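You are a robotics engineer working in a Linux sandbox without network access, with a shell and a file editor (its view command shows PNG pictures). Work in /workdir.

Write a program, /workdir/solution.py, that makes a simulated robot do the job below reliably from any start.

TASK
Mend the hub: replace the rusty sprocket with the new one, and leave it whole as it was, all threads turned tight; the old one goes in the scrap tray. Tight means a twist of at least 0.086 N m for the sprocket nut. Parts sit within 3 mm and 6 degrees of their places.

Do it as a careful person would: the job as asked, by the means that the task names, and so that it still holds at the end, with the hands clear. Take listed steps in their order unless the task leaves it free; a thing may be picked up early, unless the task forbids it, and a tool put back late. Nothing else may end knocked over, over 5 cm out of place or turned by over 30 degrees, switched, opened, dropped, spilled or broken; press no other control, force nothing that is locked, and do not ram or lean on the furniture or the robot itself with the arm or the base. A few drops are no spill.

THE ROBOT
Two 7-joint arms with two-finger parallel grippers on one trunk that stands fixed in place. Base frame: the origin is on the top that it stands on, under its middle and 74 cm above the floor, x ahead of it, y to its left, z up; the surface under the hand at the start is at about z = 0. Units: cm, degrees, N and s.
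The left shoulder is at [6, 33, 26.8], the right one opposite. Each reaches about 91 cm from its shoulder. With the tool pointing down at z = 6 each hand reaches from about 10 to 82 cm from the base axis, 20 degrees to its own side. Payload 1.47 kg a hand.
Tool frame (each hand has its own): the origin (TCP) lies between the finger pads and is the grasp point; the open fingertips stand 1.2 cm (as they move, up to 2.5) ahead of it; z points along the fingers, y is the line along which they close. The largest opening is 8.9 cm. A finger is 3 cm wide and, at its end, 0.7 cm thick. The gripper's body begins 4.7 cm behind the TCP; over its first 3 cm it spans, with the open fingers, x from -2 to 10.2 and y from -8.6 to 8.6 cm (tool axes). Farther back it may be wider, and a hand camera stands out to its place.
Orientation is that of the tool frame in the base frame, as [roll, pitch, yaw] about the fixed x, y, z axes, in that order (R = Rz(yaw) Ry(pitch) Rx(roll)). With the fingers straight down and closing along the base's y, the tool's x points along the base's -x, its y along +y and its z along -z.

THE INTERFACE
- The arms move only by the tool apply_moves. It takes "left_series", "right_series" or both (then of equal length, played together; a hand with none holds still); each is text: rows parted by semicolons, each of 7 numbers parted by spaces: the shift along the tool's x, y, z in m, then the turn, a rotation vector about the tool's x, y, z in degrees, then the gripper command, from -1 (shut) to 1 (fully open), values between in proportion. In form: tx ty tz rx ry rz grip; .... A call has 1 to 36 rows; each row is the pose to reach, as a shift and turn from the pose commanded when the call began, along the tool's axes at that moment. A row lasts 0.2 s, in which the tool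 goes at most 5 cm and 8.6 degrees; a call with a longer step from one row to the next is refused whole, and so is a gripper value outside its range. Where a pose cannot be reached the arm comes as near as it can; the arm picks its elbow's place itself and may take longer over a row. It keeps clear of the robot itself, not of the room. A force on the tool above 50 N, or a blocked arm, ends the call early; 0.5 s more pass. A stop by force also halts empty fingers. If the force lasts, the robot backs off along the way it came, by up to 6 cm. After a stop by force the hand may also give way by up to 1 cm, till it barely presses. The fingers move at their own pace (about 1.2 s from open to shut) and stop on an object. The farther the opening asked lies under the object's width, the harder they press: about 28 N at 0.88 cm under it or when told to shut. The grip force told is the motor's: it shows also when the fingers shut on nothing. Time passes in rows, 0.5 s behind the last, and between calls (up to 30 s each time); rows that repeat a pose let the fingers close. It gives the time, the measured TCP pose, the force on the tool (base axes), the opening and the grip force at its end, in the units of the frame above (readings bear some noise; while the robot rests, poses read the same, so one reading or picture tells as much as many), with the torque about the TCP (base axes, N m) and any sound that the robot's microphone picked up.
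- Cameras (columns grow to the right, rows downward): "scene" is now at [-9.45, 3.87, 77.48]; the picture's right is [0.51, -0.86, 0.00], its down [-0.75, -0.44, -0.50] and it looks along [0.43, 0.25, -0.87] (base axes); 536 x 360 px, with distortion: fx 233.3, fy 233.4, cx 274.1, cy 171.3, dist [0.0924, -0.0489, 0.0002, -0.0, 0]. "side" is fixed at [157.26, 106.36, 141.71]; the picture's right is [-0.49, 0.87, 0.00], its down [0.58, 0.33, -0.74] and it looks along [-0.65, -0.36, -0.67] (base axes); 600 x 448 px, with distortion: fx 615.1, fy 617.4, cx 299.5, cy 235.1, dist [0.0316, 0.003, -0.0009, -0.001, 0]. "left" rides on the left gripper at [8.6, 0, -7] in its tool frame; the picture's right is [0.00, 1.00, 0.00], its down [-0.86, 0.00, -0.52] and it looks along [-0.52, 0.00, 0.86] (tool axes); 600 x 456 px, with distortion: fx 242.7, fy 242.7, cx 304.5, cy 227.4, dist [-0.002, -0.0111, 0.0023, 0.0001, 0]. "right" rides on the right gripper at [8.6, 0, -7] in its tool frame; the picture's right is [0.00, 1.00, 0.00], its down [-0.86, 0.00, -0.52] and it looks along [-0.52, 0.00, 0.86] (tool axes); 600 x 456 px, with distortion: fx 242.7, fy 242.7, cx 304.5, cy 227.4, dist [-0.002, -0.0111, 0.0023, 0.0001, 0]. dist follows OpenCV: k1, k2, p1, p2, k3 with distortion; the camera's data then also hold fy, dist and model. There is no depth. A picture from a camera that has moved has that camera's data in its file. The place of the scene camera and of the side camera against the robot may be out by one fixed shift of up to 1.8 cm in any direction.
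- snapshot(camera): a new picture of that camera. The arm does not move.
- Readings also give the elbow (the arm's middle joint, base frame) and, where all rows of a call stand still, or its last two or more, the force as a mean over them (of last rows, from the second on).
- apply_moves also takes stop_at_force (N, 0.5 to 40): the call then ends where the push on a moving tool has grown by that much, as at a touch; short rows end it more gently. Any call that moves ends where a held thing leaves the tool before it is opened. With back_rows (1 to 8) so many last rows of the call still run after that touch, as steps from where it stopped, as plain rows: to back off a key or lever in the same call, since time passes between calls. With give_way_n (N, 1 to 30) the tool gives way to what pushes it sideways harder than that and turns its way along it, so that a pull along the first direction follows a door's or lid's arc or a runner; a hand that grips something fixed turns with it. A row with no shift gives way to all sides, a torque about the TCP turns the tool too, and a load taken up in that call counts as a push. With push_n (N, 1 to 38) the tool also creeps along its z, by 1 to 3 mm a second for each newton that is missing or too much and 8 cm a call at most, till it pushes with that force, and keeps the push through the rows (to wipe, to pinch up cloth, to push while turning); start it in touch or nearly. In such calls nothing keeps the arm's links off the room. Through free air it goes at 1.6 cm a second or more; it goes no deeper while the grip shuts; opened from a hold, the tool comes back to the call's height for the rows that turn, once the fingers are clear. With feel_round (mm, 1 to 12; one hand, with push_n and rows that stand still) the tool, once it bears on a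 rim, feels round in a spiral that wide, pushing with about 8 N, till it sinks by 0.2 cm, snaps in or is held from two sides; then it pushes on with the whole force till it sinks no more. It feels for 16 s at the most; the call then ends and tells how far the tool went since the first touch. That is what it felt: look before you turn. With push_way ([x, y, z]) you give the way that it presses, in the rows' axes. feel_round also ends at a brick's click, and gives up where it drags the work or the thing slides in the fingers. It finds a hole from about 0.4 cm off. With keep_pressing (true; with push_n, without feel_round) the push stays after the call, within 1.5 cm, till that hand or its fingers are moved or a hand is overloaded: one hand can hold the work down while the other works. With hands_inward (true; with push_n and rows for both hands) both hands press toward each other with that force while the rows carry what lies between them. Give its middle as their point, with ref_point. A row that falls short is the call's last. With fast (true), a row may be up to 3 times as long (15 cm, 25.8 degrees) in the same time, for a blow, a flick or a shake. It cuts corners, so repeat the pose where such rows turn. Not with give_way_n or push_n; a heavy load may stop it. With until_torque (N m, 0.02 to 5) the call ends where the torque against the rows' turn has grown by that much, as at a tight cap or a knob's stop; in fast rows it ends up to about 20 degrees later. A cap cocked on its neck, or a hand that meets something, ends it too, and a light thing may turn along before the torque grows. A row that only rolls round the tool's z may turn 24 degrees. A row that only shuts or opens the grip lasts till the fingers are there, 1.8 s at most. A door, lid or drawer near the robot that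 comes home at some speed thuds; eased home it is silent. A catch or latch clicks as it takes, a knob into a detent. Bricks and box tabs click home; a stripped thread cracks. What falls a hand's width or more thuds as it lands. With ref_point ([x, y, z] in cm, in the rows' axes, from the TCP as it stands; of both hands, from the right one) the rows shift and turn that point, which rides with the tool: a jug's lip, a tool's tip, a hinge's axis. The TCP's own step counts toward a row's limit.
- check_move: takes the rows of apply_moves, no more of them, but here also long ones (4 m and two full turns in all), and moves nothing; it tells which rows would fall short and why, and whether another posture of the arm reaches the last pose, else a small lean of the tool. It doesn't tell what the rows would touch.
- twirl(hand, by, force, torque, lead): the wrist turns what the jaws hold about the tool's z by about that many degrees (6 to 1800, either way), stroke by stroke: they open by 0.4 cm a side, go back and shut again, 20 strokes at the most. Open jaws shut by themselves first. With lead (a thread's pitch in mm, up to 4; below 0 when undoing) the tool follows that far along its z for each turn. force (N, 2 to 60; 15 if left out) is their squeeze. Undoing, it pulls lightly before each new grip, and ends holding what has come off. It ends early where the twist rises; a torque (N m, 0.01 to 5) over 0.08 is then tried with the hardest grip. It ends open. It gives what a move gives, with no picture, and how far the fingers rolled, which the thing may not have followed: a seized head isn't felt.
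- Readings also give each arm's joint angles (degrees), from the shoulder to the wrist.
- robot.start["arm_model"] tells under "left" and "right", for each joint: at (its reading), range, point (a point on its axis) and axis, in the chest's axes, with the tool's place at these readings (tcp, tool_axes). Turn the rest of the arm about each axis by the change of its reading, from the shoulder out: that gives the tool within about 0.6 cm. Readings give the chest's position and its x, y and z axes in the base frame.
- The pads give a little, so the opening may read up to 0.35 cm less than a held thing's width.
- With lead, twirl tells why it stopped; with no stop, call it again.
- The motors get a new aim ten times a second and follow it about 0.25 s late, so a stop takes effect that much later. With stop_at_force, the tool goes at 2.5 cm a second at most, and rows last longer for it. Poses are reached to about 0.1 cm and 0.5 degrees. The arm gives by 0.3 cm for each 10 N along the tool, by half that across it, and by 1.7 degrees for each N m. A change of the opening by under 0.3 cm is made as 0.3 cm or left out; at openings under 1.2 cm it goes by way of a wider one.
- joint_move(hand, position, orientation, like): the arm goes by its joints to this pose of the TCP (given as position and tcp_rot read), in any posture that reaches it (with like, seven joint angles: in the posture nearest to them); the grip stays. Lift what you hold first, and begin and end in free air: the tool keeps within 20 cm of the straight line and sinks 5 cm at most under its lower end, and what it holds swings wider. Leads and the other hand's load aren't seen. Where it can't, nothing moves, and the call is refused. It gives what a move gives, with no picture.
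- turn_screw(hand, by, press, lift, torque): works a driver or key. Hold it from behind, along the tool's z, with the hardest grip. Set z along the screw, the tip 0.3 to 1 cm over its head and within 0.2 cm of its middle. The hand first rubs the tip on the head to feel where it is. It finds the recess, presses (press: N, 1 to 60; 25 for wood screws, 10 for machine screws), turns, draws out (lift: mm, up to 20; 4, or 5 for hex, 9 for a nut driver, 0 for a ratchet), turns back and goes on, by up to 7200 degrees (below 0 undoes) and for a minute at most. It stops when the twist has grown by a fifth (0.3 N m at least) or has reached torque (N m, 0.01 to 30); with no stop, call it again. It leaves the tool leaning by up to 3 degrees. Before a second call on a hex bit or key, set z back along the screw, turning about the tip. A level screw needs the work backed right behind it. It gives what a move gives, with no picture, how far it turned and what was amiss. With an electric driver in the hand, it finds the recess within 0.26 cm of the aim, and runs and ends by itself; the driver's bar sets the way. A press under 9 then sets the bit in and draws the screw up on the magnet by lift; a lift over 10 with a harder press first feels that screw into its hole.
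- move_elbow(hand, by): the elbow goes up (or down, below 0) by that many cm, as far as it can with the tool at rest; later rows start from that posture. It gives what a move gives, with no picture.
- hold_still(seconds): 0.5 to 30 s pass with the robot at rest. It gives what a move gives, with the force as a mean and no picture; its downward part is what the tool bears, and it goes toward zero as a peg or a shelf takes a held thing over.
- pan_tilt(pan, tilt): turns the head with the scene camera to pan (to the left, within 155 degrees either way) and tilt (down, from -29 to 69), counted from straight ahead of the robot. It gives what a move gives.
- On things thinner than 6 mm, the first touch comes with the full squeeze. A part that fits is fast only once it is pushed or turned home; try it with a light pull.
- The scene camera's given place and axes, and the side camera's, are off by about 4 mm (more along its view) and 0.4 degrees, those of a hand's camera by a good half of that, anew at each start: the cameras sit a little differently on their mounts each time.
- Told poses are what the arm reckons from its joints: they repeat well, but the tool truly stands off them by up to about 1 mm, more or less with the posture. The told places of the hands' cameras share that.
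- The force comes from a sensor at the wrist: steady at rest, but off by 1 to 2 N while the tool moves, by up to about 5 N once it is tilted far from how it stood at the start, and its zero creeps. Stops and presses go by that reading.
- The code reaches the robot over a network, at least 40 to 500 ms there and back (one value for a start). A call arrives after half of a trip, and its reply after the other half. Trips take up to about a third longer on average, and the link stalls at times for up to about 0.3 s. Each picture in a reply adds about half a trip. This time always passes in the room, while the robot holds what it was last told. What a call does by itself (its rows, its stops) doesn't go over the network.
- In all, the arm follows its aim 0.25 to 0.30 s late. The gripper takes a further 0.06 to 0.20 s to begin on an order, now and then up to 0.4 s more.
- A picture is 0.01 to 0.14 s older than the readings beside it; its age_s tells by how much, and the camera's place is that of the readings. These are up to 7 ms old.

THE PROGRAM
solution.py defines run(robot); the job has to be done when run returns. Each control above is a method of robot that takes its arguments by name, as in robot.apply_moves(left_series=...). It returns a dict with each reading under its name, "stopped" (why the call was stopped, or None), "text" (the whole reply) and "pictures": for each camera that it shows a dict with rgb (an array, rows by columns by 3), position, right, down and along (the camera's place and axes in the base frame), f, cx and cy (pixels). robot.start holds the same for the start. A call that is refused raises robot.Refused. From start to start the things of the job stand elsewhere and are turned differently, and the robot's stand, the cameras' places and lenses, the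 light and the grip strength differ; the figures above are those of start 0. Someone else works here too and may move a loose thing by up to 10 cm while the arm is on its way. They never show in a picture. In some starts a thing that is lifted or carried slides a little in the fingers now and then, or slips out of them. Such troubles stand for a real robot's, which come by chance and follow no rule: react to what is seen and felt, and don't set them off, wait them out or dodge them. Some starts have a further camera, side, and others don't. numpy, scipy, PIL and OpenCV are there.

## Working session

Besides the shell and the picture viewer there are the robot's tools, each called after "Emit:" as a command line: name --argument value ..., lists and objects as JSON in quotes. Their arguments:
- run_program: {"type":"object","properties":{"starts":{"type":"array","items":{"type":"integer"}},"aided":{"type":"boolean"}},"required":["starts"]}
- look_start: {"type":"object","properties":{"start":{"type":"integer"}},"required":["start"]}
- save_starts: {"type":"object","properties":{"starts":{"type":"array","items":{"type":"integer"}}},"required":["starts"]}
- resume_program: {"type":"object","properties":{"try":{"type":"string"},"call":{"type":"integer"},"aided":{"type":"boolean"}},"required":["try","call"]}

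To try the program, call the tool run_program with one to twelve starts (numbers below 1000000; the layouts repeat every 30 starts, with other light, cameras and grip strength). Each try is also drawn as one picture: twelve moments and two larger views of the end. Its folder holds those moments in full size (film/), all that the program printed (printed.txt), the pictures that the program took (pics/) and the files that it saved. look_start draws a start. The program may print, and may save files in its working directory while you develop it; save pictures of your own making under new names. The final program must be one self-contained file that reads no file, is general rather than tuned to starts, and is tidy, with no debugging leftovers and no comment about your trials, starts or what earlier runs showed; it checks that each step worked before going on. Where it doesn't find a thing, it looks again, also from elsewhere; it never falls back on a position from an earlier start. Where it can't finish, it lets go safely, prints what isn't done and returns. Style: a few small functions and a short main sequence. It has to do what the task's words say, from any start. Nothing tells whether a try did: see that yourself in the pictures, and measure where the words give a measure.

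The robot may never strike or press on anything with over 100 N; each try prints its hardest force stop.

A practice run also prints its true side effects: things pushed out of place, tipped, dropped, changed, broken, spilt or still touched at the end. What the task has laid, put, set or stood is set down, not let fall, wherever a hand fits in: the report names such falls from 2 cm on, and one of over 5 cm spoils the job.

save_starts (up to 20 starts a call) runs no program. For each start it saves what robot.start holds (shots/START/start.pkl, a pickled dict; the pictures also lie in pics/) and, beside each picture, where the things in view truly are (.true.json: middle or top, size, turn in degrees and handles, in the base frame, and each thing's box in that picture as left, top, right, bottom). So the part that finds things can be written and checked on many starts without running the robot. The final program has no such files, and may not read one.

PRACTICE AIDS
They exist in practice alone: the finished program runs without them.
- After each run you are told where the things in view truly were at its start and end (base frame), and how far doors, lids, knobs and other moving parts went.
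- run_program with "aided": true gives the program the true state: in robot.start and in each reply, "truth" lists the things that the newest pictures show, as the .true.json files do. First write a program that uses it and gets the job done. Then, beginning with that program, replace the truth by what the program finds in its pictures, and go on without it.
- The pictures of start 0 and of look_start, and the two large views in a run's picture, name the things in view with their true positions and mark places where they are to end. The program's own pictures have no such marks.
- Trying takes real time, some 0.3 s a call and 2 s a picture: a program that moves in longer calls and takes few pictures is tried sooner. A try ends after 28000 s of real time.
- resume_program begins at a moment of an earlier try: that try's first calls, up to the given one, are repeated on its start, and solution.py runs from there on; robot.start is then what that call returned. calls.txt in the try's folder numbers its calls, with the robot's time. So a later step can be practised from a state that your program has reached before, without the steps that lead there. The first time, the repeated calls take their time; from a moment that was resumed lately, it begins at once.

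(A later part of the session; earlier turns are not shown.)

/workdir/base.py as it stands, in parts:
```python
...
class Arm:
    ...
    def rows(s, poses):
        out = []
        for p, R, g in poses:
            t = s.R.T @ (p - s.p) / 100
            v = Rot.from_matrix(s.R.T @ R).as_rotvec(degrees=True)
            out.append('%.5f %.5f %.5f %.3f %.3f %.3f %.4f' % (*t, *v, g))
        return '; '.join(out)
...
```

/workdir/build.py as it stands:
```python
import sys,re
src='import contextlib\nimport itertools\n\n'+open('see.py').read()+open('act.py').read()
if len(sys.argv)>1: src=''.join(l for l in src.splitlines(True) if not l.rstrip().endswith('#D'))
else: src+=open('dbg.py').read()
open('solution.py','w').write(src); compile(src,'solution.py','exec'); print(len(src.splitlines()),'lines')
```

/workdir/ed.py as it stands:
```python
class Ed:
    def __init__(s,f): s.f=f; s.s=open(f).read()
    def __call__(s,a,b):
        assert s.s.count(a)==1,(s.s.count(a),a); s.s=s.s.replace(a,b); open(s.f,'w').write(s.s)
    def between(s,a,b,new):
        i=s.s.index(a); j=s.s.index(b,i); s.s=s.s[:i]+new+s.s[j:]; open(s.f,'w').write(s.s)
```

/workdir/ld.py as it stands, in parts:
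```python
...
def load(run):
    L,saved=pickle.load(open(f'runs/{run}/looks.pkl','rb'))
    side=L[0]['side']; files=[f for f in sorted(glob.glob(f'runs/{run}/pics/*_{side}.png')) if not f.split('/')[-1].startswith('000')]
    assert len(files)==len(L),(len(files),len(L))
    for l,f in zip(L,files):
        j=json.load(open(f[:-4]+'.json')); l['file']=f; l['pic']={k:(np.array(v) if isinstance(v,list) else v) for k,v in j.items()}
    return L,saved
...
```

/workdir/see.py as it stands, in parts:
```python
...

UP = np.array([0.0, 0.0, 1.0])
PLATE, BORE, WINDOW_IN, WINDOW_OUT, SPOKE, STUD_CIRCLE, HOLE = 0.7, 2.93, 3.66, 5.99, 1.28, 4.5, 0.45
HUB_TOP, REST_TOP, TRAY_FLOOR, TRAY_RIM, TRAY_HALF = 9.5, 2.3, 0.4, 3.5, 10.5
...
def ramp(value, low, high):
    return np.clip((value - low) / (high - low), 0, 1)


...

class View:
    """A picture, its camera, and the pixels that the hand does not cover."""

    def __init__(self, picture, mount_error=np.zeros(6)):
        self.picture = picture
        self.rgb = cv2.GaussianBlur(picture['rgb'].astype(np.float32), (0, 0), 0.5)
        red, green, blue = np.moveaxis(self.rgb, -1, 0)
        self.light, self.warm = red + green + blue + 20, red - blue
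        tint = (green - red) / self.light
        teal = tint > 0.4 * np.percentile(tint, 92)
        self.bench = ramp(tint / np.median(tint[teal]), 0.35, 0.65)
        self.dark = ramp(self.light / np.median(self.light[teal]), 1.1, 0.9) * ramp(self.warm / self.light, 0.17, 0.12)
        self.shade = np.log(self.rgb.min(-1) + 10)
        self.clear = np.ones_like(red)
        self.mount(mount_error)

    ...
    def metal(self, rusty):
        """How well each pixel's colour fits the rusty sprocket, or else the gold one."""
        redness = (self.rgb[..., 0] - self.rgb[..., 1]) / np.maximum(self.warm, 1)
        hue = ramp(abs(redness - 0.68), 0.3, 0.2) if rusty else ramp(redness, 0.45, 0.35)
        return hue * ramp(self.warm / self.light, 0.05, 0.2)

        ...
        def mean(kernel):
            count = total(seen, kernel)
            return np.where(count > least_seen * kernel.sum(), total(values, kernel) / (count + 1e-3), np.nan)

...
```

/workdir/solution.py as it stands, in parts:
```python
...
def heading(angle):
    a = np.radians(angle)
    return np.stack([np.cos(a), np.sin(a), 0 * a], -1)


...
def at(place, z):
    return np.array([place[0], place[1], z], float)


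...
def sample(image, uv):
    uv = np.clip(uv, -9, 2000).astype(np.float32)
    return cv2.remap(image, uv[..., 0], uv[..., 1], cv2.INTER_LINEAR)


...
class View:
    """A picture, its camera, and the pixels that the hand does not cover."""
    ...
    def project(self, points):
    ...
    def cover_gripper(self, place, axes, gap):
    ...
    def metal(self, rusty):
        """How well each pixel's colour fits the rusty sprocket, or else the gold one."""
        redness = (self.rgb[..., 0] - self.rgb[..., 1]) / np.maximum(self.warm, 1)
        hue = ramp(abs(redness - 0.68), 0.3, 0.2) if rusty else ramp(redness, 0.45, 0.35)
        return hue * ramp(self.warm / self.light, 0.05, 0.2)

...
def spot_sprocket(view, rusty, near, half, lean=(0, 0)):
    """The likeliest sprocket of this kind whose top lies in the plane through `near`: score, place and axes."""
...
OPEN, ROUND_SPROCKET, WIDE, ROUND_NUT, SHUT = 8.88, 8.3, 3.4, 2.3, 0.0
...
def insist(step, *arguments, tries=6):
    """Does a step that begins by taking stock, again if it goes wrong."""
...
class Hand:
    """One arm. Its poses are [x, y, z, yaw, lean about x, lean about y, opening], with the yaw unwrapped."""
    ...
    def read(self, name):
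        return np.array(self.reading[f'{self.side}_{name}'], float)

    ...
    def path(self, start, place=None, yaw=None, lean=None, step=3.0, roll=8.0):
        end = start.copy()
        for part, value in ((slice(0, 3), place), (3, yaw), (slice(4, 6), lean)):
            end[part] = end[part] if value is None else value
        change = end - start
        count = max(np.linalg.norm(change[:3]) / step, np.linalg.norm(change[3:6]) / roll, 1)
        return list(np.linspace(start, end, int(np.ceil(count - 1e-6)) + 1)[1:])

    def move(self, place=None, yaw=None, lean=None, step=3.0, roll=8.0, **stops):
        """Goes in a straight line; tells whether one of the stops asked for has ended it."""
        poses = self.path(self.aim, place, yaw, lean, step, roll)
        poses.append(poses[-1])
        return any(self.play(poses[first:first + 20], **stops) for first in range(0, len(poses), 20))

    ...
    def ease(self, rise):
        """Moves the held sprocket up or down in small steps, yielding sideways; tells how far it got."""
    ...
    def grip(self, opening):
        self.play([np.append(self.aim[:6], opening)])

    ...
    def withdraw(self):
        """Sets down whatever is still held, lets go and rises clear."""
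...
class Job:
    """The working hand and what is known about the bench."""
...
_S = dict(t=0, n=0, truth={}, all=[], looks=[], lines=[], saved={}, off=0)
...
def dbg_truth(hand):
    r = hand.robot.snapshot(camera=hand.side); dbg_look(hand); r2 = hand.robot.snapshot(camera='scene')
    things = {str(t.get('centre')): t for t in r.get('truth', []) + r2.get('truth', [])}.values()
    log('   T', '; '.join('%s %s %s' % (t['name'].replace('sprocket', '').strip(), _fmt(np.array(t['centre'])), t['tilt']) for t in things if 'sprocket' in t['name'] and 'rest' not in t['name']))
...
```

View /workdir/runs/025_start104/film.png

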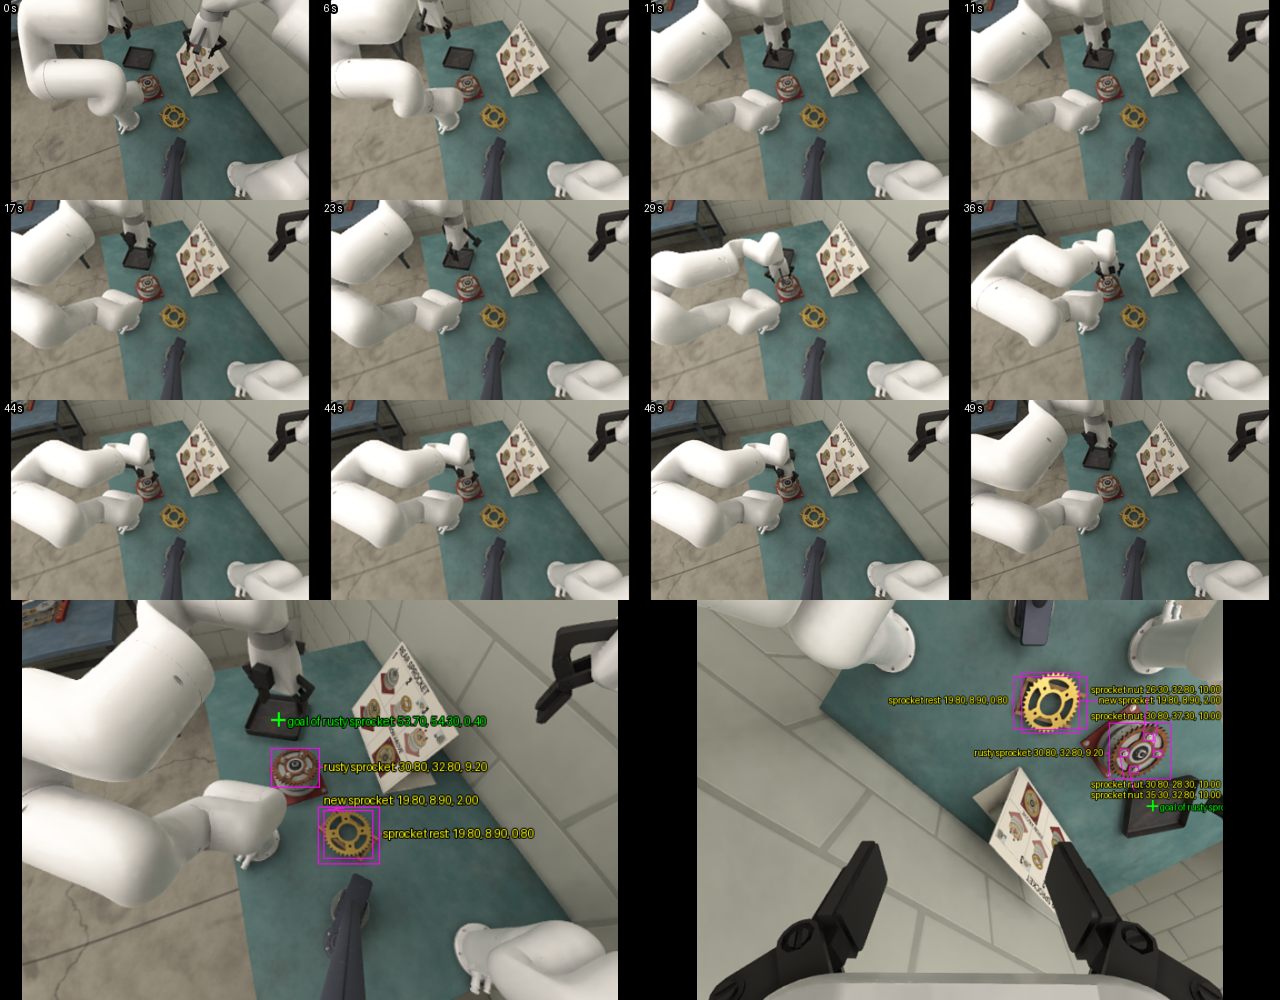

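```bash
cd /workdir && cat > t20.py <<'E'
import sys; from ld import *
import solution as S
L,_=load('025_start104')
ims=[]
for l in L[:4]:
    v=S.View(pic(l)); v.cover_gripper(l['tcp'],l['R'],l['gap'])
    r=S.spot_sprocket(v,False,np.array([30.8,32.8,2.3]),45); print(r[0],r[1])
    ims.append(np.hstack([v.rgb,np.repeat(v.metal(False)[...,None]*255,3,2)]))
    pts=np.array([19.8,8.9,2.3])+6.5*S.heading(np.arange(0,360,45))
    print(S.sample(v.rgb,v.project(pts)[None])[0].round().astype(int).tolist())
cv2.imwrite('o.png',cv2.resize(np.vstack(ims).astype(np.uint8)[...,::-1],None,fx=.7,fy=.7))
E
python t20.py
```

```text
0.27212304 [19.8   9.47  2.3 ]
[[167, 122, 55], [168, 124, 54], [167, 124, 59], [169, 125, 58], [168, 124, 55], [165, 120, 53], [152, 114, 54], [168, 125, 58]]
0.21547836 [20.47  9.47  2.3 ]
[[163, 119, 56], [163, 120, 53], [163, 120, 57], [159, 116, 53], [147, 108, 52], [157, 114, 52], [153, 117, 59], [159, 117, 54]]
0.32459134 [20.47  9.13  2.3 ]
[[192, 141, 65], [224, 168, 78], [244, 183, 88], [220, 164, 77], [181, 136, 67], [176, 130, 59], [181, 132, 59], [185, 136, 60]]
0.058011707 [53.8   7.13  2.3 ]
[[0, 0, 0], [0, 0, 0], [0, 0, 0], [0, 0, 0], [0, 0, 0], [0, 0, 0], [0, 0, 0], [0, 0, 0]]
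```

View /workdir/o.png

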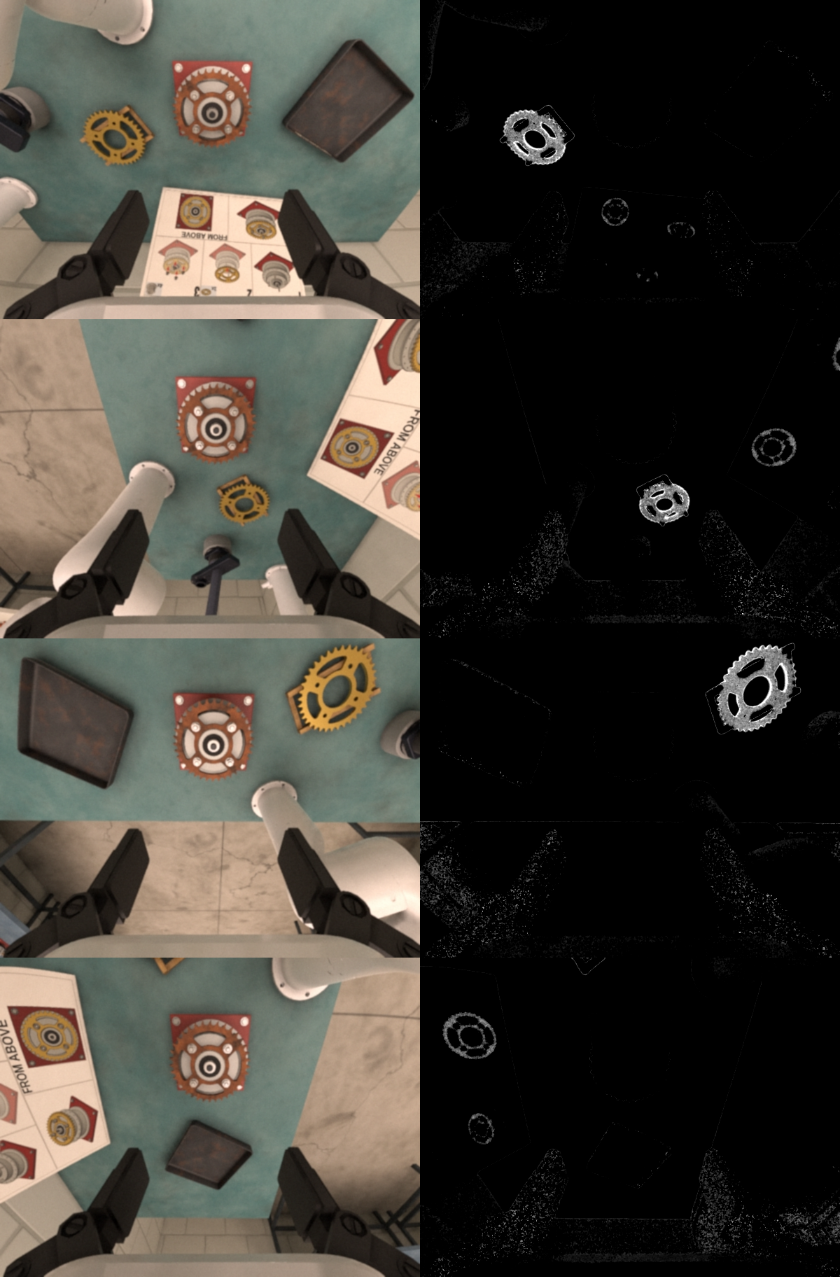

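```bash
cd /workdir && cat > t21.py <<'E'
import sys,glob,os; from ld import *
import solution as S
np.set_printoptions(precision=2,suppress=True,linewidth=200)
seen=set(); rows=[]
for d in sorted(glob.glob('runs/0[12]*_start*'))[::-1]:
    s=d.split('start')[1]
    if s in seen or not os.path.exists(d+'/looks.pkl'): continue
    try: L,_=load(d[5:])
    except Exception as e: continue
    if len(L)<10 or 'survey' not in L[0]['who']: continue
    seen.add(s)
    V=[]
    for l in L[:4]:
        v=S.View(pic(l)); v.cover_gripper(l['tcp'],l['R'],l['gap']); V.append(v)
    hub=S.at(L[0]['tcp'],9.5)
    res=[S.spot_sprocket(v,False,S.at(hub,2.3),45) for v in V]; k=int(np.argmax([r[0] for r in res])); v=V[k]
    gold=np.median(S.sample(v.rgb,v.project(res[k][1]+6.5*S.heading(np.arange(0,360,10)))[None])[0],0)
    rr=S.spot_sprocket(v,True,hub,6)
    rust=np.median(S.sample(v.rgb,v.project(rr[1]+6.5*S.heading(np.arange(0,360,10)))[None])[0],0)
    bench=np.median(v.rgb[v.bench>0.99],0)
    rows.append((int(s),bench,gold,rust,res[k][0],rr[0]))
pickle.dump(rows,open('cols.pkl','wb'))
red=lambda c:(c[0]-c[1])/(c[0]-c[2])
B=np.median([r[1]/r[1][1] for r in rows],0); print(B,len(rows))
out=[]
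for s,b,g,r,sg,sr in sorted(rows):
    k=B/(b/b[1]); out.append([s,b[1],b[0]/b[1],b[2]/b[1],red(g),red(g*k),red(r),red(r*k),sg,sr])
out=np.array(out); print(out[np.argsort(out[:,2])][[0,1,2,3,-4,-3,-2,-1]]); print(out.min(0)); print(out.max(0)); print(out.std(0))
E
python t21.py
```

```text
[0.75 1.   0.97] 44
[[  5.    93.83   0.69   1.02   0.2    0.31   0.58   0.63   0.67   0.46]
 [108.   108.08   0.7    1.03   0.18   0.27   0.62   0.64   0.61   0.5 ]
 [ 22.   109.39   0.72   1.02   0.21   0.27   0.63   0.64   0.68   0.54]
 [ 19.    99.26   0.72   1.06   0.23   0.27   0.64   0.62   0.67   0.46]
 [ 32.   102.82   0.79   0.94   0.31   0.27   0.64   0.63   0.65   0.57]
 [107.   113.31   0.79   0.92   0.31   0.26   0.63   0.63   0.66   0.6 ]
 [  8.   105.4    0.81   0.94   0.34   0.26   0.64   0.61   0.7    0.53]
 [104.   121.1    0.87   0.91   0.39   0.24   0.68   0.62   0.33   0.49]]
[ 0.   86.64  0.69  0.91   nan   nan  0.58  0.61  0.33  0.46]
[112.   128.77   0.87   1.06    nan    nan   0.68   0.66   0.75   0.62]
[39.08 10.28  0.03  0.03   nan   nan  0.02  0.01  0.06  0.04]/workdir/t21.py:23: RuntimeWarning: invalid value encountered in scalar divide
  red=lambda c:(c[0]-c[1])/(c[0]-c[2])
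```

```bash
cd /workdir && cat ex15.py; grep -nE " hub |spot|gripped" runs/025_start100/log.txt | cut -c1-160; for s in 100 103 105 109 102 107 108 112; do grep -E "gripped" runs/025_start$s/log.txt | head -1 | cut -c1-60; done
```

```text
_play = Hand.play
_D = dict(left=None, n=0, rng=None)
def play(hand, poses, **stops):
    if not (hand.holding and hand.gap > 6 and all(p[6] == SHUT for p in poses)):
        _D['left'] = None
        return _play(hand, poses, **stops)
    if _D['left'] is None: _D['left'] = _D['rng'].uniform(2.5, 42) if _D['n'] > 0 else 1e9
    last = hand.aim
    for i, p in enumerate(poses):
        _D['left'] -= np.linalg.norm(p[:3] - last[:3]); last = p
        if _D['left'] < 0:
            _D['n'] -= 1; _D['left'] = None
            rows = [q.copy() for q in poses[:i + 3]]; rows += [rows[-1].copy()] * 3
            for q in rows[i:]: q[6] = OPEN
            _play(hand, rows, **stops); log('DROP at', p[:3]); hand.grip(WIDE); hand.whereabouts = hand.place
            raise Slip('dropped')
    return _play(hand, poses, **stops)
Hand.play = play

def _run(robot):
    job = Job(robot); job.find_hub(); job.survey(); hand = job.hand
    _D['rng'] = np.random.default_rng(int(abs(job.new[0] * 1000 + job.tray[1] * 77)))
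    job.take_nuts_off()
    for step in (job.scrap_old_sprocket, job.fit_new_sprocket):
        _D['n'] = 2
        try: step(); log('DONE', step.__name__)
        except Setback as s: dbg_setback(step, s); log('FAILED', step.__name__); hand.withdraw()
    hand.withdraw()
def insist(step, *arguments, tries=6):
    for _ in range(tries - 1):
        try: return step(*arguments)
        except Setback as setback: dbg_setback(step, setback)
    return step(*arguments)
4:49 c30 hub 0.85 [30.78 32.87 9.50] 45.05 [0.17 0.10 -0.32 -0.15 -0.12 -0.32] ()
6: 49 c30 spot [32.78 52.87 0.00] 7.99 13.00 20.10 33.35
7: 49 c30 spot [49.78 33.87 0.00] 8.00 11.98 19.03 43.79
8: 49 c30 spot [27.78 50.87 0.00] 7.39 11.00 18.25 28.17
9: 49 c30 spot [21.78 -2.13 0.00] 9.39 14.59 36.14 38.51
94: 562 c219 gripped 7.40 [1.10 -0.10 -0.70]
123: 638 c265 gripped 7.40 [-0.90 2.70 2.80]
 562 c219 gripped 7.40 [1.10 -0.10 -0.70]
 563 c229 gripped 7.41 [-0.80 1.20 0.10]
 521 c210 gripped 7.40 [-0.10 -0.50 0.10]
 547 c226 gripped 7.42 [-0.70 -1.10 0.20]
 616 c222 gripped 7.39 [0.40 -0.20 0.40]
 522 c222 gripped 7.41 [1.40 -1.10 0.00]
 547 c229 gripped 7.39 [0.10 0.10 -0.40]
 528 c209 gripped 7.41 [-0.40 -0.80 -0.50]
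```

```bash
cd /workdir && cat > t22.py <<'E'
import sys,glob,os; from ld import *
np.set_printoptions(precision=2,suppress=True,linewidth=200)
def ratio(rgb,q):
    rgb=cv2.GaussianBlur(rgb.astype(np.float32),(0,0),0.5)
    tint=(rgb[...,1]-rgb[...,0])/(rgb.sum(-1)+60)
    m=np.median(rgb[tint>np.percentile(tint,q)],0); return m[[0,2]]/m[1]
for run in ['025_start100','025_start101','025_start106','025_start107','025_start108','025_start112','025_start104','025_start102','024_start25']:
    L,_=load(run); P=[pic(l)['rgb'] for l in L]
    for q in (90,):
        r=np.array([ratio(p,q) for p in P]); print(run,q,len(L),'survey',r[:4].mean(0),'min',r.min(0),'max',r.max(0))
for f in sorted(glob.glob('shots/*/start.pkl'))[:8]:
    s=pickle.load(open(f,'rb')); print(f,{k:ratio(p['rgb'],90) for k,p in s['pictures'].items()})
E
python t22.py
```

```text
025_start100 90 49 survey [0.74 1.01] min [0.73 0.99] max [0.77 1.01]
025_start101 90 56 survey [0.71 0.99] min [0.69 0.98] max [0.74 1.  ]
025_start106 90 56 survey [0.71 1.  ] min [0.7  0.98] max [0.73 1.  ]
025_start107 90 47 survey [0.76 0.92] min [0.75 0.91] max [0.78 0.92]
025_start108 90 50 survey [0.68 1.03] min [0.66 1.02] max [0.7  1.03]
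025_start112 90 47 survey [0.71 0.99] min [0.69 0.98] max [0.72 1.  ]
025_start104 90 11 survey [0.84 0.91] min [0.82 0.91] max [0.85 0.92]
025_start102 90 47 survey [0.74 0.96] min [0.72 0.95] max [0.76 0.96]
024_start25 90 46 survey [0.7 1. ] min [0.69 0.99] max [0.72 1.  ]
shots/0/start.pkl {'scene': array([0.69, 1.04], dtype=float32), 'right': array([0.68, 1.04], dtype=float32), 'left': array([0.73, 1.01], dtype=float32), 'side': array([0.73, 1.04], dtype=float32)}
shots/1/start.pkl {'scene': array([0.69, 1.02], dtype=float32), 'right': array([0.72, 0.98], dtype=float32), 'left': array([0.7 , 0.99], dtype=float32)}
shots/10/start.pkl {'scene': array([0.7 , 0.98], dtype=float32), 'right': array([0.69, 0.98], dtype=float32), 'left': array([0.75, 0.98], dtype=float32), 'side': array([0.74, 0.99], dtype=float32)}
shots/11/start.pkl {'scene': array([0.74, 0.95], dtype=float32), 'right': array([0.73, 0.96], dtype=float32), 'left': array([0.74, 0.96], dtype=float32), 'side': array([0.81, 0.95], dtype=float32)}
shots/12/start.pkl {'scene': array([0.74, 0.96], dtype=float32), 'right': array([0.75, 0.95], dtype=float32), 'left': array([0.71, 0.98], dtype=float32)}
shots/13/start.pkl {'scene': array([0.76, 0.96], dtype=float32), 'right': array([0.74, 0.95], dtype=float32), 'left': array([0.75, 0.92], dtype=float32)}
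shots/14/start.pkl {'scene': array([0.68, 0.97], dtype=float32), 'right': array([0.73, 0.96], dtype=float32), 'left': array([0.71, 0.95], dtype=float32)}
shots/15/start.pkl {'scene': array([0.74, 0.96], dtype=float32), 'right': array([0.72, 0.96], dtype=float32), 'left': array([0.72, 0.97], dtype=float32), 'side': array([0.7 , 0.97], dtype=float32)}
```

```bash
cd /workdir && python - <<'E'
from ed import Ed
rep=Ed('see.py')
rep('''class View:
''','''def white_balanced(rgb):
    """The picture without its colour cast, going by the teal of the bench."""
    tint = (rgb[..., 1] - rgb[..., 0]) / (rgb.sum(-1) + 60)
    teal = np.median(rgb[tint >= np.percentile(tint, 90)], 0)
    return rgb * np.float32(TEAL * teal[1] / teal)


class View:
''')
rep("self.rgb = cv2.GaussianBlur(picture['rgb'].astype(np.float32), (0, 0), 0.5)","self.rgb = white_balanced(cv2.GaussianBlur(picture['rgb'].astype(np.float32), (0, 0), 0.5))")
rep("UP = np.array([0.0, 0.0, 1.0])\n","UP, TEAL = np.array([0.0, 0.0, 1.0]), np.array([0.73, 1.0, 0.98])\n")
rep("ramp(abs(redness - 0.68), 0.3, 0.2) if rusty else ramp(redness, 0.45, 0.35)","ramp(abs(redness - 0.68), 0.3, 0.2) if rusty else ramp(redness, 0.47, 0.37)")
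E
cat > ex16.py <<'E'


def _run(robot):
    job = Job(robot); hand = job.hand = Hand(robot, 'left'); hand.aim[6] = SHUT
    hand.mount_error = np.array([0.17, 0.10, -0.32, -0.15, -0.12, -0.32])
    job.hub = np.array([30.78, 32.87, 9.5]); job.hub_yaw = 45.0; job.tray = np.array([51.3, 52.7, 2.5]); job.studs = [job.hub + STUD_CIRCLE * heading(a) for a in (0, 90, 180, 270)]
    job.room = np.full((111, 111), 9, np.float32); job.corner = job.hub - 55
    hand.ease(2.4); hand.move(at(hand.aim, 14.3))
    for p in PLACES: hand.move(np.array(p, float))
    hand.grip(OPEN); hand.whereabouts = hand.place; dbg_truth(hand)
    insist(job.scrap_sprocket); hand.withdraw()
    print(''.join(l + '\n' for l in _S['lines'] if '  T ' in l))
E
python build.py && cat ex16.py >> solution.py && echo "PLACES=[(42,21,14.3)]" >> solution.py
```

```text
1089 lines
```

Emit:
resume_program --try "025_start100" --call 219 --aided true

```text
start 100: the program ran to its end; ended at 659 s after 62 calls; force stops 0; side effects: none; picture: runs/026_start100/film.png
truly, at the start (base frame, cm): new sprocket middle [19.4, 14.9, 2.0], turned -166.0 degrees; sprocket nut middle [30.8, 28.3, 10.0], turned -135.0 degrees; sprocket nut middle [35.3, 32.8, 10.0], turned -135.0 degrees; sprocket nut middle [30.8, 37.3, 10.0], turned -135.0 degrees; sprocket nut middle [26.3, 32.8, 10.0], turned -135.0 degrees; rusty sprocket middle [30.8, 32.8, 9.2], turned -135.0 degrees; scrap top [51.3, 52.7, 0.4], turned -105.0 degrees; scrap tray middle [51.3, 52.7, 1.8], turned -105.0 degrees; leaflet middle [56.0, 12.5, 13.3], turned -149.0 degrees
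truly, at the end (base frame, cm): new sprocket middle [19.4, 14.9, 2.0], turned -166.0 degrees; sprocket nut middle [49.9, 33.9, 0.5], turned -15.0 degrees; sprocket nut middle [21.8, -2.1, 0.5], turned 45.0 degrees; sprocket nut middle [32.8, 52.9, 0.5], turned -15.0 degrees; sprocket nut middle [27.9, 50.9, 0.5], turned 105.0 degrees; rusty sprocket middle [51.4, 52.7, 0.8], turned -46.0 degrees; scrap top [51.3, 52.7, 0.4], turned -105.0 degrees; scrap tray middle [51.3, 52.7, 1.8], turned -105.0 degrees
586 c21    T new [19.40 14.90 2.00] 0; nut [49.90 33.90 0.50] 0; nut [21.80 -2.10 0.50] 0; nut [32.80 52.90 0.50] 0; nut [27.90 50.90 0.50] 0; rusty [41.50 21.90 0.80] 3

t 658 real 129
```

```bash
cd /workdir && python build.py && cat ex16.py >> solution.py && echo "PLACES=[(42,43.7,14.3)]" >> solution.py
```

```text
1089 lines
```

Emit:
resume_program --try "025_start100" --call 219 --aided true

```text
start 100: the program ran to its end; ended at 656 s after 62 calls; force stops 0; side effects: none; picture: runs/027_start100/film.png
truly, at the start (base frame, cm): new sprocket middle [19.4, 14.9, 2.0], turned -166.0 degrees; sprocket nut middle [30.8, 28.3, 10.0], turned -135.0 degrees; sprocket nut middle [35.3, 32.8, 10.0], turned -135.0 degrees; sprocket nut middle [30.8, 37.3, 10.0], turned -135.0 degrees; sprocket nut middle [26.3, 32.8, 10.0], turned -135.0 degrees; rusty sprocket middle [30.8, 32.8, 9.2], turned -135.0 degrees; scrap top [51.3, 52.7, 0.4], turned -105.0 degrees; scrap tray middle [51.3, 52.7, 1.8], turned -105.0 degrees; leaflet middle [56.0, 12.5, 13.3], turned -149.0 degrees
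truly, at the end (base frame, cm): new sprocket middle [19.4, 14.9, 2.0], turned -166.0 degrees; sprocket nut middle [49.9, 33.9, 0.5], turned -15.0 degrees; sprocket nut middle [21.8, -2.1, 0.5], turned 45.0 degrees; sprocket nut middle [32.8, 52.9, 0.5], turned -15.0 degrees; sprocket nut middle [27.9, 50.9, 0.5], turned 105.0 degrees; rusty sprocket middle [51.3, 52.7, 0.8], turned -134.0 degrees; scrap top [51.3, 52.7, 0.4], turned -105.0 degrees; scrap tray middle [51.3, 52.7, 1.8], turned -105.0 degrees
586 c21    T new [19.40 14.90 2.00] 0; nut [49.90 33.90 0.50] 0; nut [21.80 -2.10 0.50] 0; nut [32.80 52.90 0.50] 0; nut [27.90 50.90 0.50] 0; rusty [42 43.20 3.50] 19

t 655 real 104
```

```bash
cd /workdir && python build.py && cat ex16.py >> solution.py && echo "PLACES=[(42,43.7,14.3),(42,43.7,6.0),(51.3,52.7,6.0)]" >> solution.py
```

```text
1089 lines
```

Emit:
resume_program --try "025_start100" --call 219 --aided true

```text
start 100: the program ran to its end; ended at 587 s after 19 calls; force stops 0; side effects: none; picture: runs/028_start100/film.png
truly, at the start (base frame, cm): new sprocket middle [19.4, 14.9, 2.0], turned -166.0 degrees; sprocket nut middle [30.8, 28.3, 10.0], turned -135.0 degrees; sprocket nut middle [35.3, 32.8, 10.0], turned -135.0 degrees; sprocket nut middle [30.8, 37.3, 10.0], turned -135.0 degrees; sprocket nut middle [26.3, 32.8, 10.0], turned -135.0 degrees; rusty sprocket middle [30.8, 32.8, 9.2], turned -135.0 degrees; scrap top [51.3, 52.7, 0.4], turned -105.0 degrees; scrap tray middle [51.3, 52.7, 1.8], turned -105.0 degrees; leaflet middle [56.0, 12.5, 13.3], turned -149.0 degrees
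truly, at the end (base frame, cm): new sprocket middle [19.4, 14.9, 2.0], turned -166.0 degrees; sprocket nut middle [49.9, 33.9, 0.5], turned -15.0 degrees; sprocket nut middle [21.8, -2.1, 0.5], turned 45.0 degrees; sprocket nut middle [32.8, 52.9, 0.5], turned -15.0 degrees; sprocket nut middle [27.9, 50.9, 0.5], turned 105.0 degrees; rusty sprocket middle [40.2, 42.3, 5.3], turned -155.0 degrees; scrap top [51.4, 52.9, 0.4], turned -105.0 degrees; scrap tray middle [51.4, 52.9, 1.8], turned -105.0 degrees; leaflet middle [56.0, 12.5, 13.3], turned -149.0 degrees; sprocket rest middle [19.4, 14.9, 0.8], turned -166.0 degrees
.py", line 1085, in run
    try: _run(_Robot(robot))
         ~~~~^^^^^^^^^^^^^^^
  File "solution.py", line 1098, in _run
    for p in PLACES: hand.move(np.array(p, float))
                     ~~~~~~~~~^^^^^^^^^^^^^^^^^^^^
  File "solution.py", line 426, in move
    return any(self.play(poses[first:first + 20], **stops) for first in range(0, len(poses), 20))
  File "solution.py", line 426, in <genexpr>
    return any(self.play(poses[first:first + 20], **stops) for first in range(0, len(poses), 20))
               ~~~~~~~~~^^^^^^^^^^^^^^^^^^^^^^^^^^^^^^^^^^
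  File "solution.py", line 409, in play
    raise Slip('the held part has slipped out')
<run_path>.Slip: the held part has slipped out

t 586 real 31
```

```bash
cd /workdir && tail -5 runs/028_start100/log.txt | cut -c1-220
```

```text
   576 c12 ease 1.64 [0 0.40 -5.60]
   577 c13 ease 1.80 [0.10 0.30 -5.50]
   579 c14 ease 1.95 [0.20 0.10 -5.80]
   580 c15 ease 2.07 [0.20 0.20 -6.00]
584 c18 STOP stopped in row 7 (left hand): the held thing left the tool; the commanded p [42.09 43.76 14.29] [7 -12 -23 144 -6 47 -57.00]
```

View /workdir/runs/028_start100/film.png

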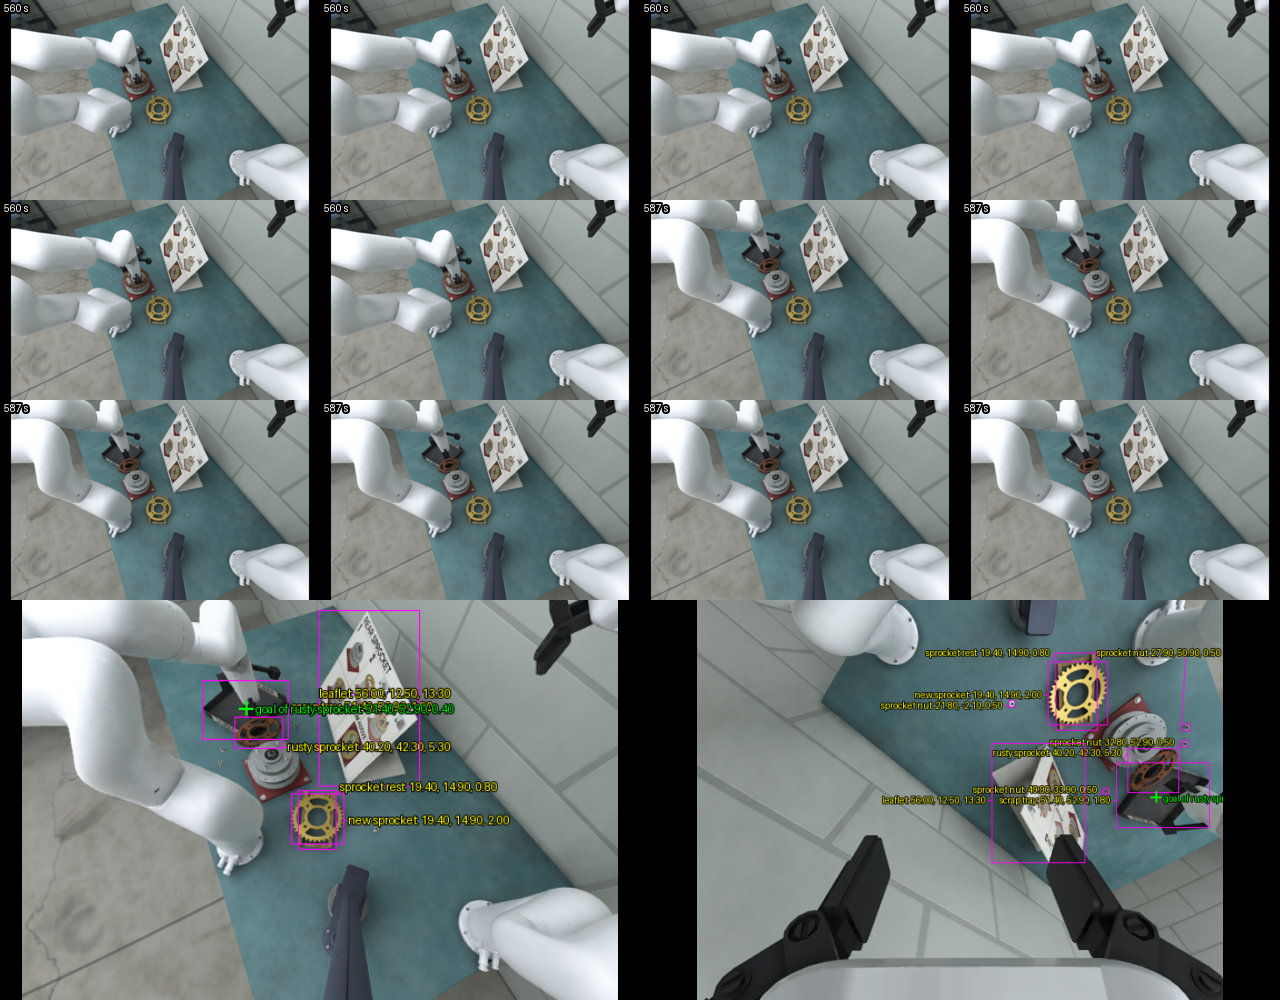

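```bash
cd /workdir && cat > ex17.py <<'E'


def _run(robot):
    job = Job(robot); hand = job.hand = Hand(robot, 'left'); hand.aim[6] = SHUT
    def tell(tag):
        r = robot.snapshot(camera='left'); t = [t for t in r['truth'] if t['name'].startswith('rusty')][0]
        print(tag, int(r['t']), np.array(t['centre']) - hand.place, t['tilt'], hand.gap, hand.read('grip_force'), hand.read('contact_force'))
    tell('start'); hand.ease(2.4); tell('eased'); hand.move(at(hand.aim, 14.3)); tell('up')
    try:
        for i in range(6):
            for p in ((42, 43.7, 14.3), (42, 24, 14.3)):
                hand.move(np.array(p, float)); tell(str(i))
    except Slip: print('SLIP', hand.place)
E
python build.py && cat ex17.py >> solution.py
```

```text
1089 lines
```

Emit:
resume_program --try "025_start100" --call 219 --aided true

```text
start 100: the program ran to its end; ended at 563 s after 1 calls; force stops 0; side effects: rs worn is still touched; picture: runs/029_start100/film.png
truly, at the start (base frame, cm): new sprocket middle [19.4, 14.9, 2.0], turned -166.0 degrees; sprocket nut middle [30.8, 28.3, 10.0], turned -135.0 degrees; sprocket nut middle [35.3, 32.8, 10.0], turned -135.0 degrees; sprocket nut middle [30.8, 37.3, 10.0], turned -135.0 degrees; sprocket nut middle [26.3, 32.8, 10.0], turned -135.0 degrees; rusty sprocket middle [30.8, 32.8, 9.2], turned -135.0 degrees; scrap top [51.3, 52.7, 0.4], turned -105.0 degrees; scrap tray middle [51.3, 52.7, 1.8], turned -105.0 degrees; leaflet middle [56.0, 12.5, 13.3], turned -149.0 degrees
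truly, at the end (base frame, cm): new sprocket middle [19.4, 14.9, 2.0], turned -166.0 degrees; sprocket nut middle [49.9, 33.9, 0.5], turned -15.0 degrees; sprocket nut middle [21.8, -2.1, 0.5], turned 45.0 degrees; sprocket nut middle [32.8, 52.9, 0.5], turned -15.0 degrees; sprocket nut middle [27.9, 50.9, 0.5], turned 105.0 degrees; rusty sprocket middle [30.8, 32.8, 9.2], turned -135.0 degrees; scrap top [51.3, 52.7, 0.4], turned -105.0 degrees; sprocket rest middle [19.4, 14.9, 0.8], turned -166.0 degrees; scrap tray middle [51.3, 52.7, 1.8], turned -105.0 degrees; leaflet middle [56.0, 12.5, 13.3], turned -149.0 degrees
Traceback (most recent call last):
  File "solution.py", line 1085, in run
    try: _run(_Robot(robot))
         ~~~~^^^^^^^^^^^^^^^
  File "solution.py", line 1097, in _run
    tell('start'); hand.ease(2.4); tell('eased'); hand.move(at(hand.aim, 14.3)); tell('up')
    ~~~~^^^^^^^^^
  File "solution.py", line 1096, in tell
    print(tag, int(r['t']), np.array(t['centre']) - hand.place, t['tilt'], hand.gap, hand.read('grip_force'), hand.read('contact_force'))
                   ~^^^^^
KeyError: 't'

t 562 real 1
```

```bash
cd /workdir && sed -i "s/int(r\['t'\])/int(hand.reading['t'])/" ex17.py && python build.py && cat ex17.py >> solution.py
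```

```text
1089 lines
```

Emit:
resume_program --try "025_start100" --call 219 --aided true

```text
start 100: the program ran to its end; ended at 617 s after 44 calls; force stops 0; side effects: rs worn is still touched; picture: runs/030_start100/film.png
truly, at the start (base frame, cm): new sprocket middle [19.4, 14.9, 2.0], turned -166.0 degrees; sprocket nut middle [30.8, 28.3, 10.0], turned -135.0 degrees; sprocket nut middle [35.3, 32.8, 10.0], turned -135.0 degrees; sprocket nut middle [30.8, 37.3, 10.0], turned -135.0 degrees; sprocket nut middle [26.3, 32.8, 10.0], turned -135.0 degrees; rusty sprocket middle [30.8, 32.8, 9.2], turned -135.0 degrees; scrap top [51.3, 52.7, 0.4], turned -105.0 degrees; scrap tray middle [51.3, 52.7, 1.8], turned -105.0 degrees; leaflet middle [56.0, 12.5, 13.3], turned -149.0 degrees
truly, at the end (base frame, cm): new sprocket middle [19.4, 14.9, 2.0], turned -166.0 degrees; sprocket nut middle [49.9, 33.9, 0.5], turned -15.0 degrees; sprocket nut middle [21.8, -2.1, 0.5], turned 45.0 degrees; sprocket nut middle [32.8, 52.9, 0.5], turned -15.0 degrees; sprocket nut middle [27.9, 50.9, 0.5], turned 105.0 degrees; rusty sprocket middle [42.2, 23.9, 12.4], turned -135.0 degrees; scrap top [51.3, 52.7, 0.4], turned -105.0 degrees; leaflet middle [56.0, 12.5, 13.3], turned -149.0 degrees; sprocket rest middle [19.4, 14.9, 0.8], turned -166.0 degrees; scrap tray middle [51.3, 52.7, 1.8], turned -105.0 degrees
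start 562 [ 0.11 -0.08 -1.45] 0 7.4 27.7 [ 1.1 -0.1 -0.7]
eased 581 [ 0.07 -0.13 -1.49] 0 7.4 27.9 [ 0.1  0.2 -5.5]
up 583 [ 0.16 -0.09 -1.55] 0 7.4 27.6 [ 0.2  0.5 -5.7]
0 585 [ 0.1  -0.1  -1.47] 0 7.4 27.7 [ 0.1  0.5 -5.8]
0 588 [ 0.17 -0.09 -1.47] 0 7.4 28.0 [ 0.3  0.3 -5.8]
1 591 [ 0.14 -0.07 -1.48] 0 7.4 27.7 [ 0.2  0.2 -5.7]
1 594 [ 0.12 -0.05 -1.45] 0 7.4 27.7 [ 0.2  0.5 -5.7]
2 596 [ 0.14 -0.14 -1.51] 0 7.4 27.7 [ 0.   0.1 -5.6]
2 599 [ 0.06 -0.07 -1.44] 0 7.4 27.7 [ 0.2  0.  -5.5]
3 602 [ 0.08 -0.13 -1.44] 0 7.4 27.7 [-0.1  0.2 -5.9]
3 605 [ 0.15 -0.07 -1.47] 0 7.4 27.9 [ 0.3  0.4 -5.8]
4 608 [ 0.11 -0.14 -1.84] 0 7.4 28.0 [ 0.   0.5 -5.6]
4 610 [ 0.07 -0.04 -1.83] 0 7.4 27.8 [-0.1  0.4 -5.4]
5 613 [ 0.08 -0.13 -1.87] 0 7.4 27.6 [ 0.   0.5 -5.8]
5 616 [ 0.12 -0.08 -1.89] 0 7.4 26.8 [-0.1  0.3 -5.4]
t 616 real 81
```

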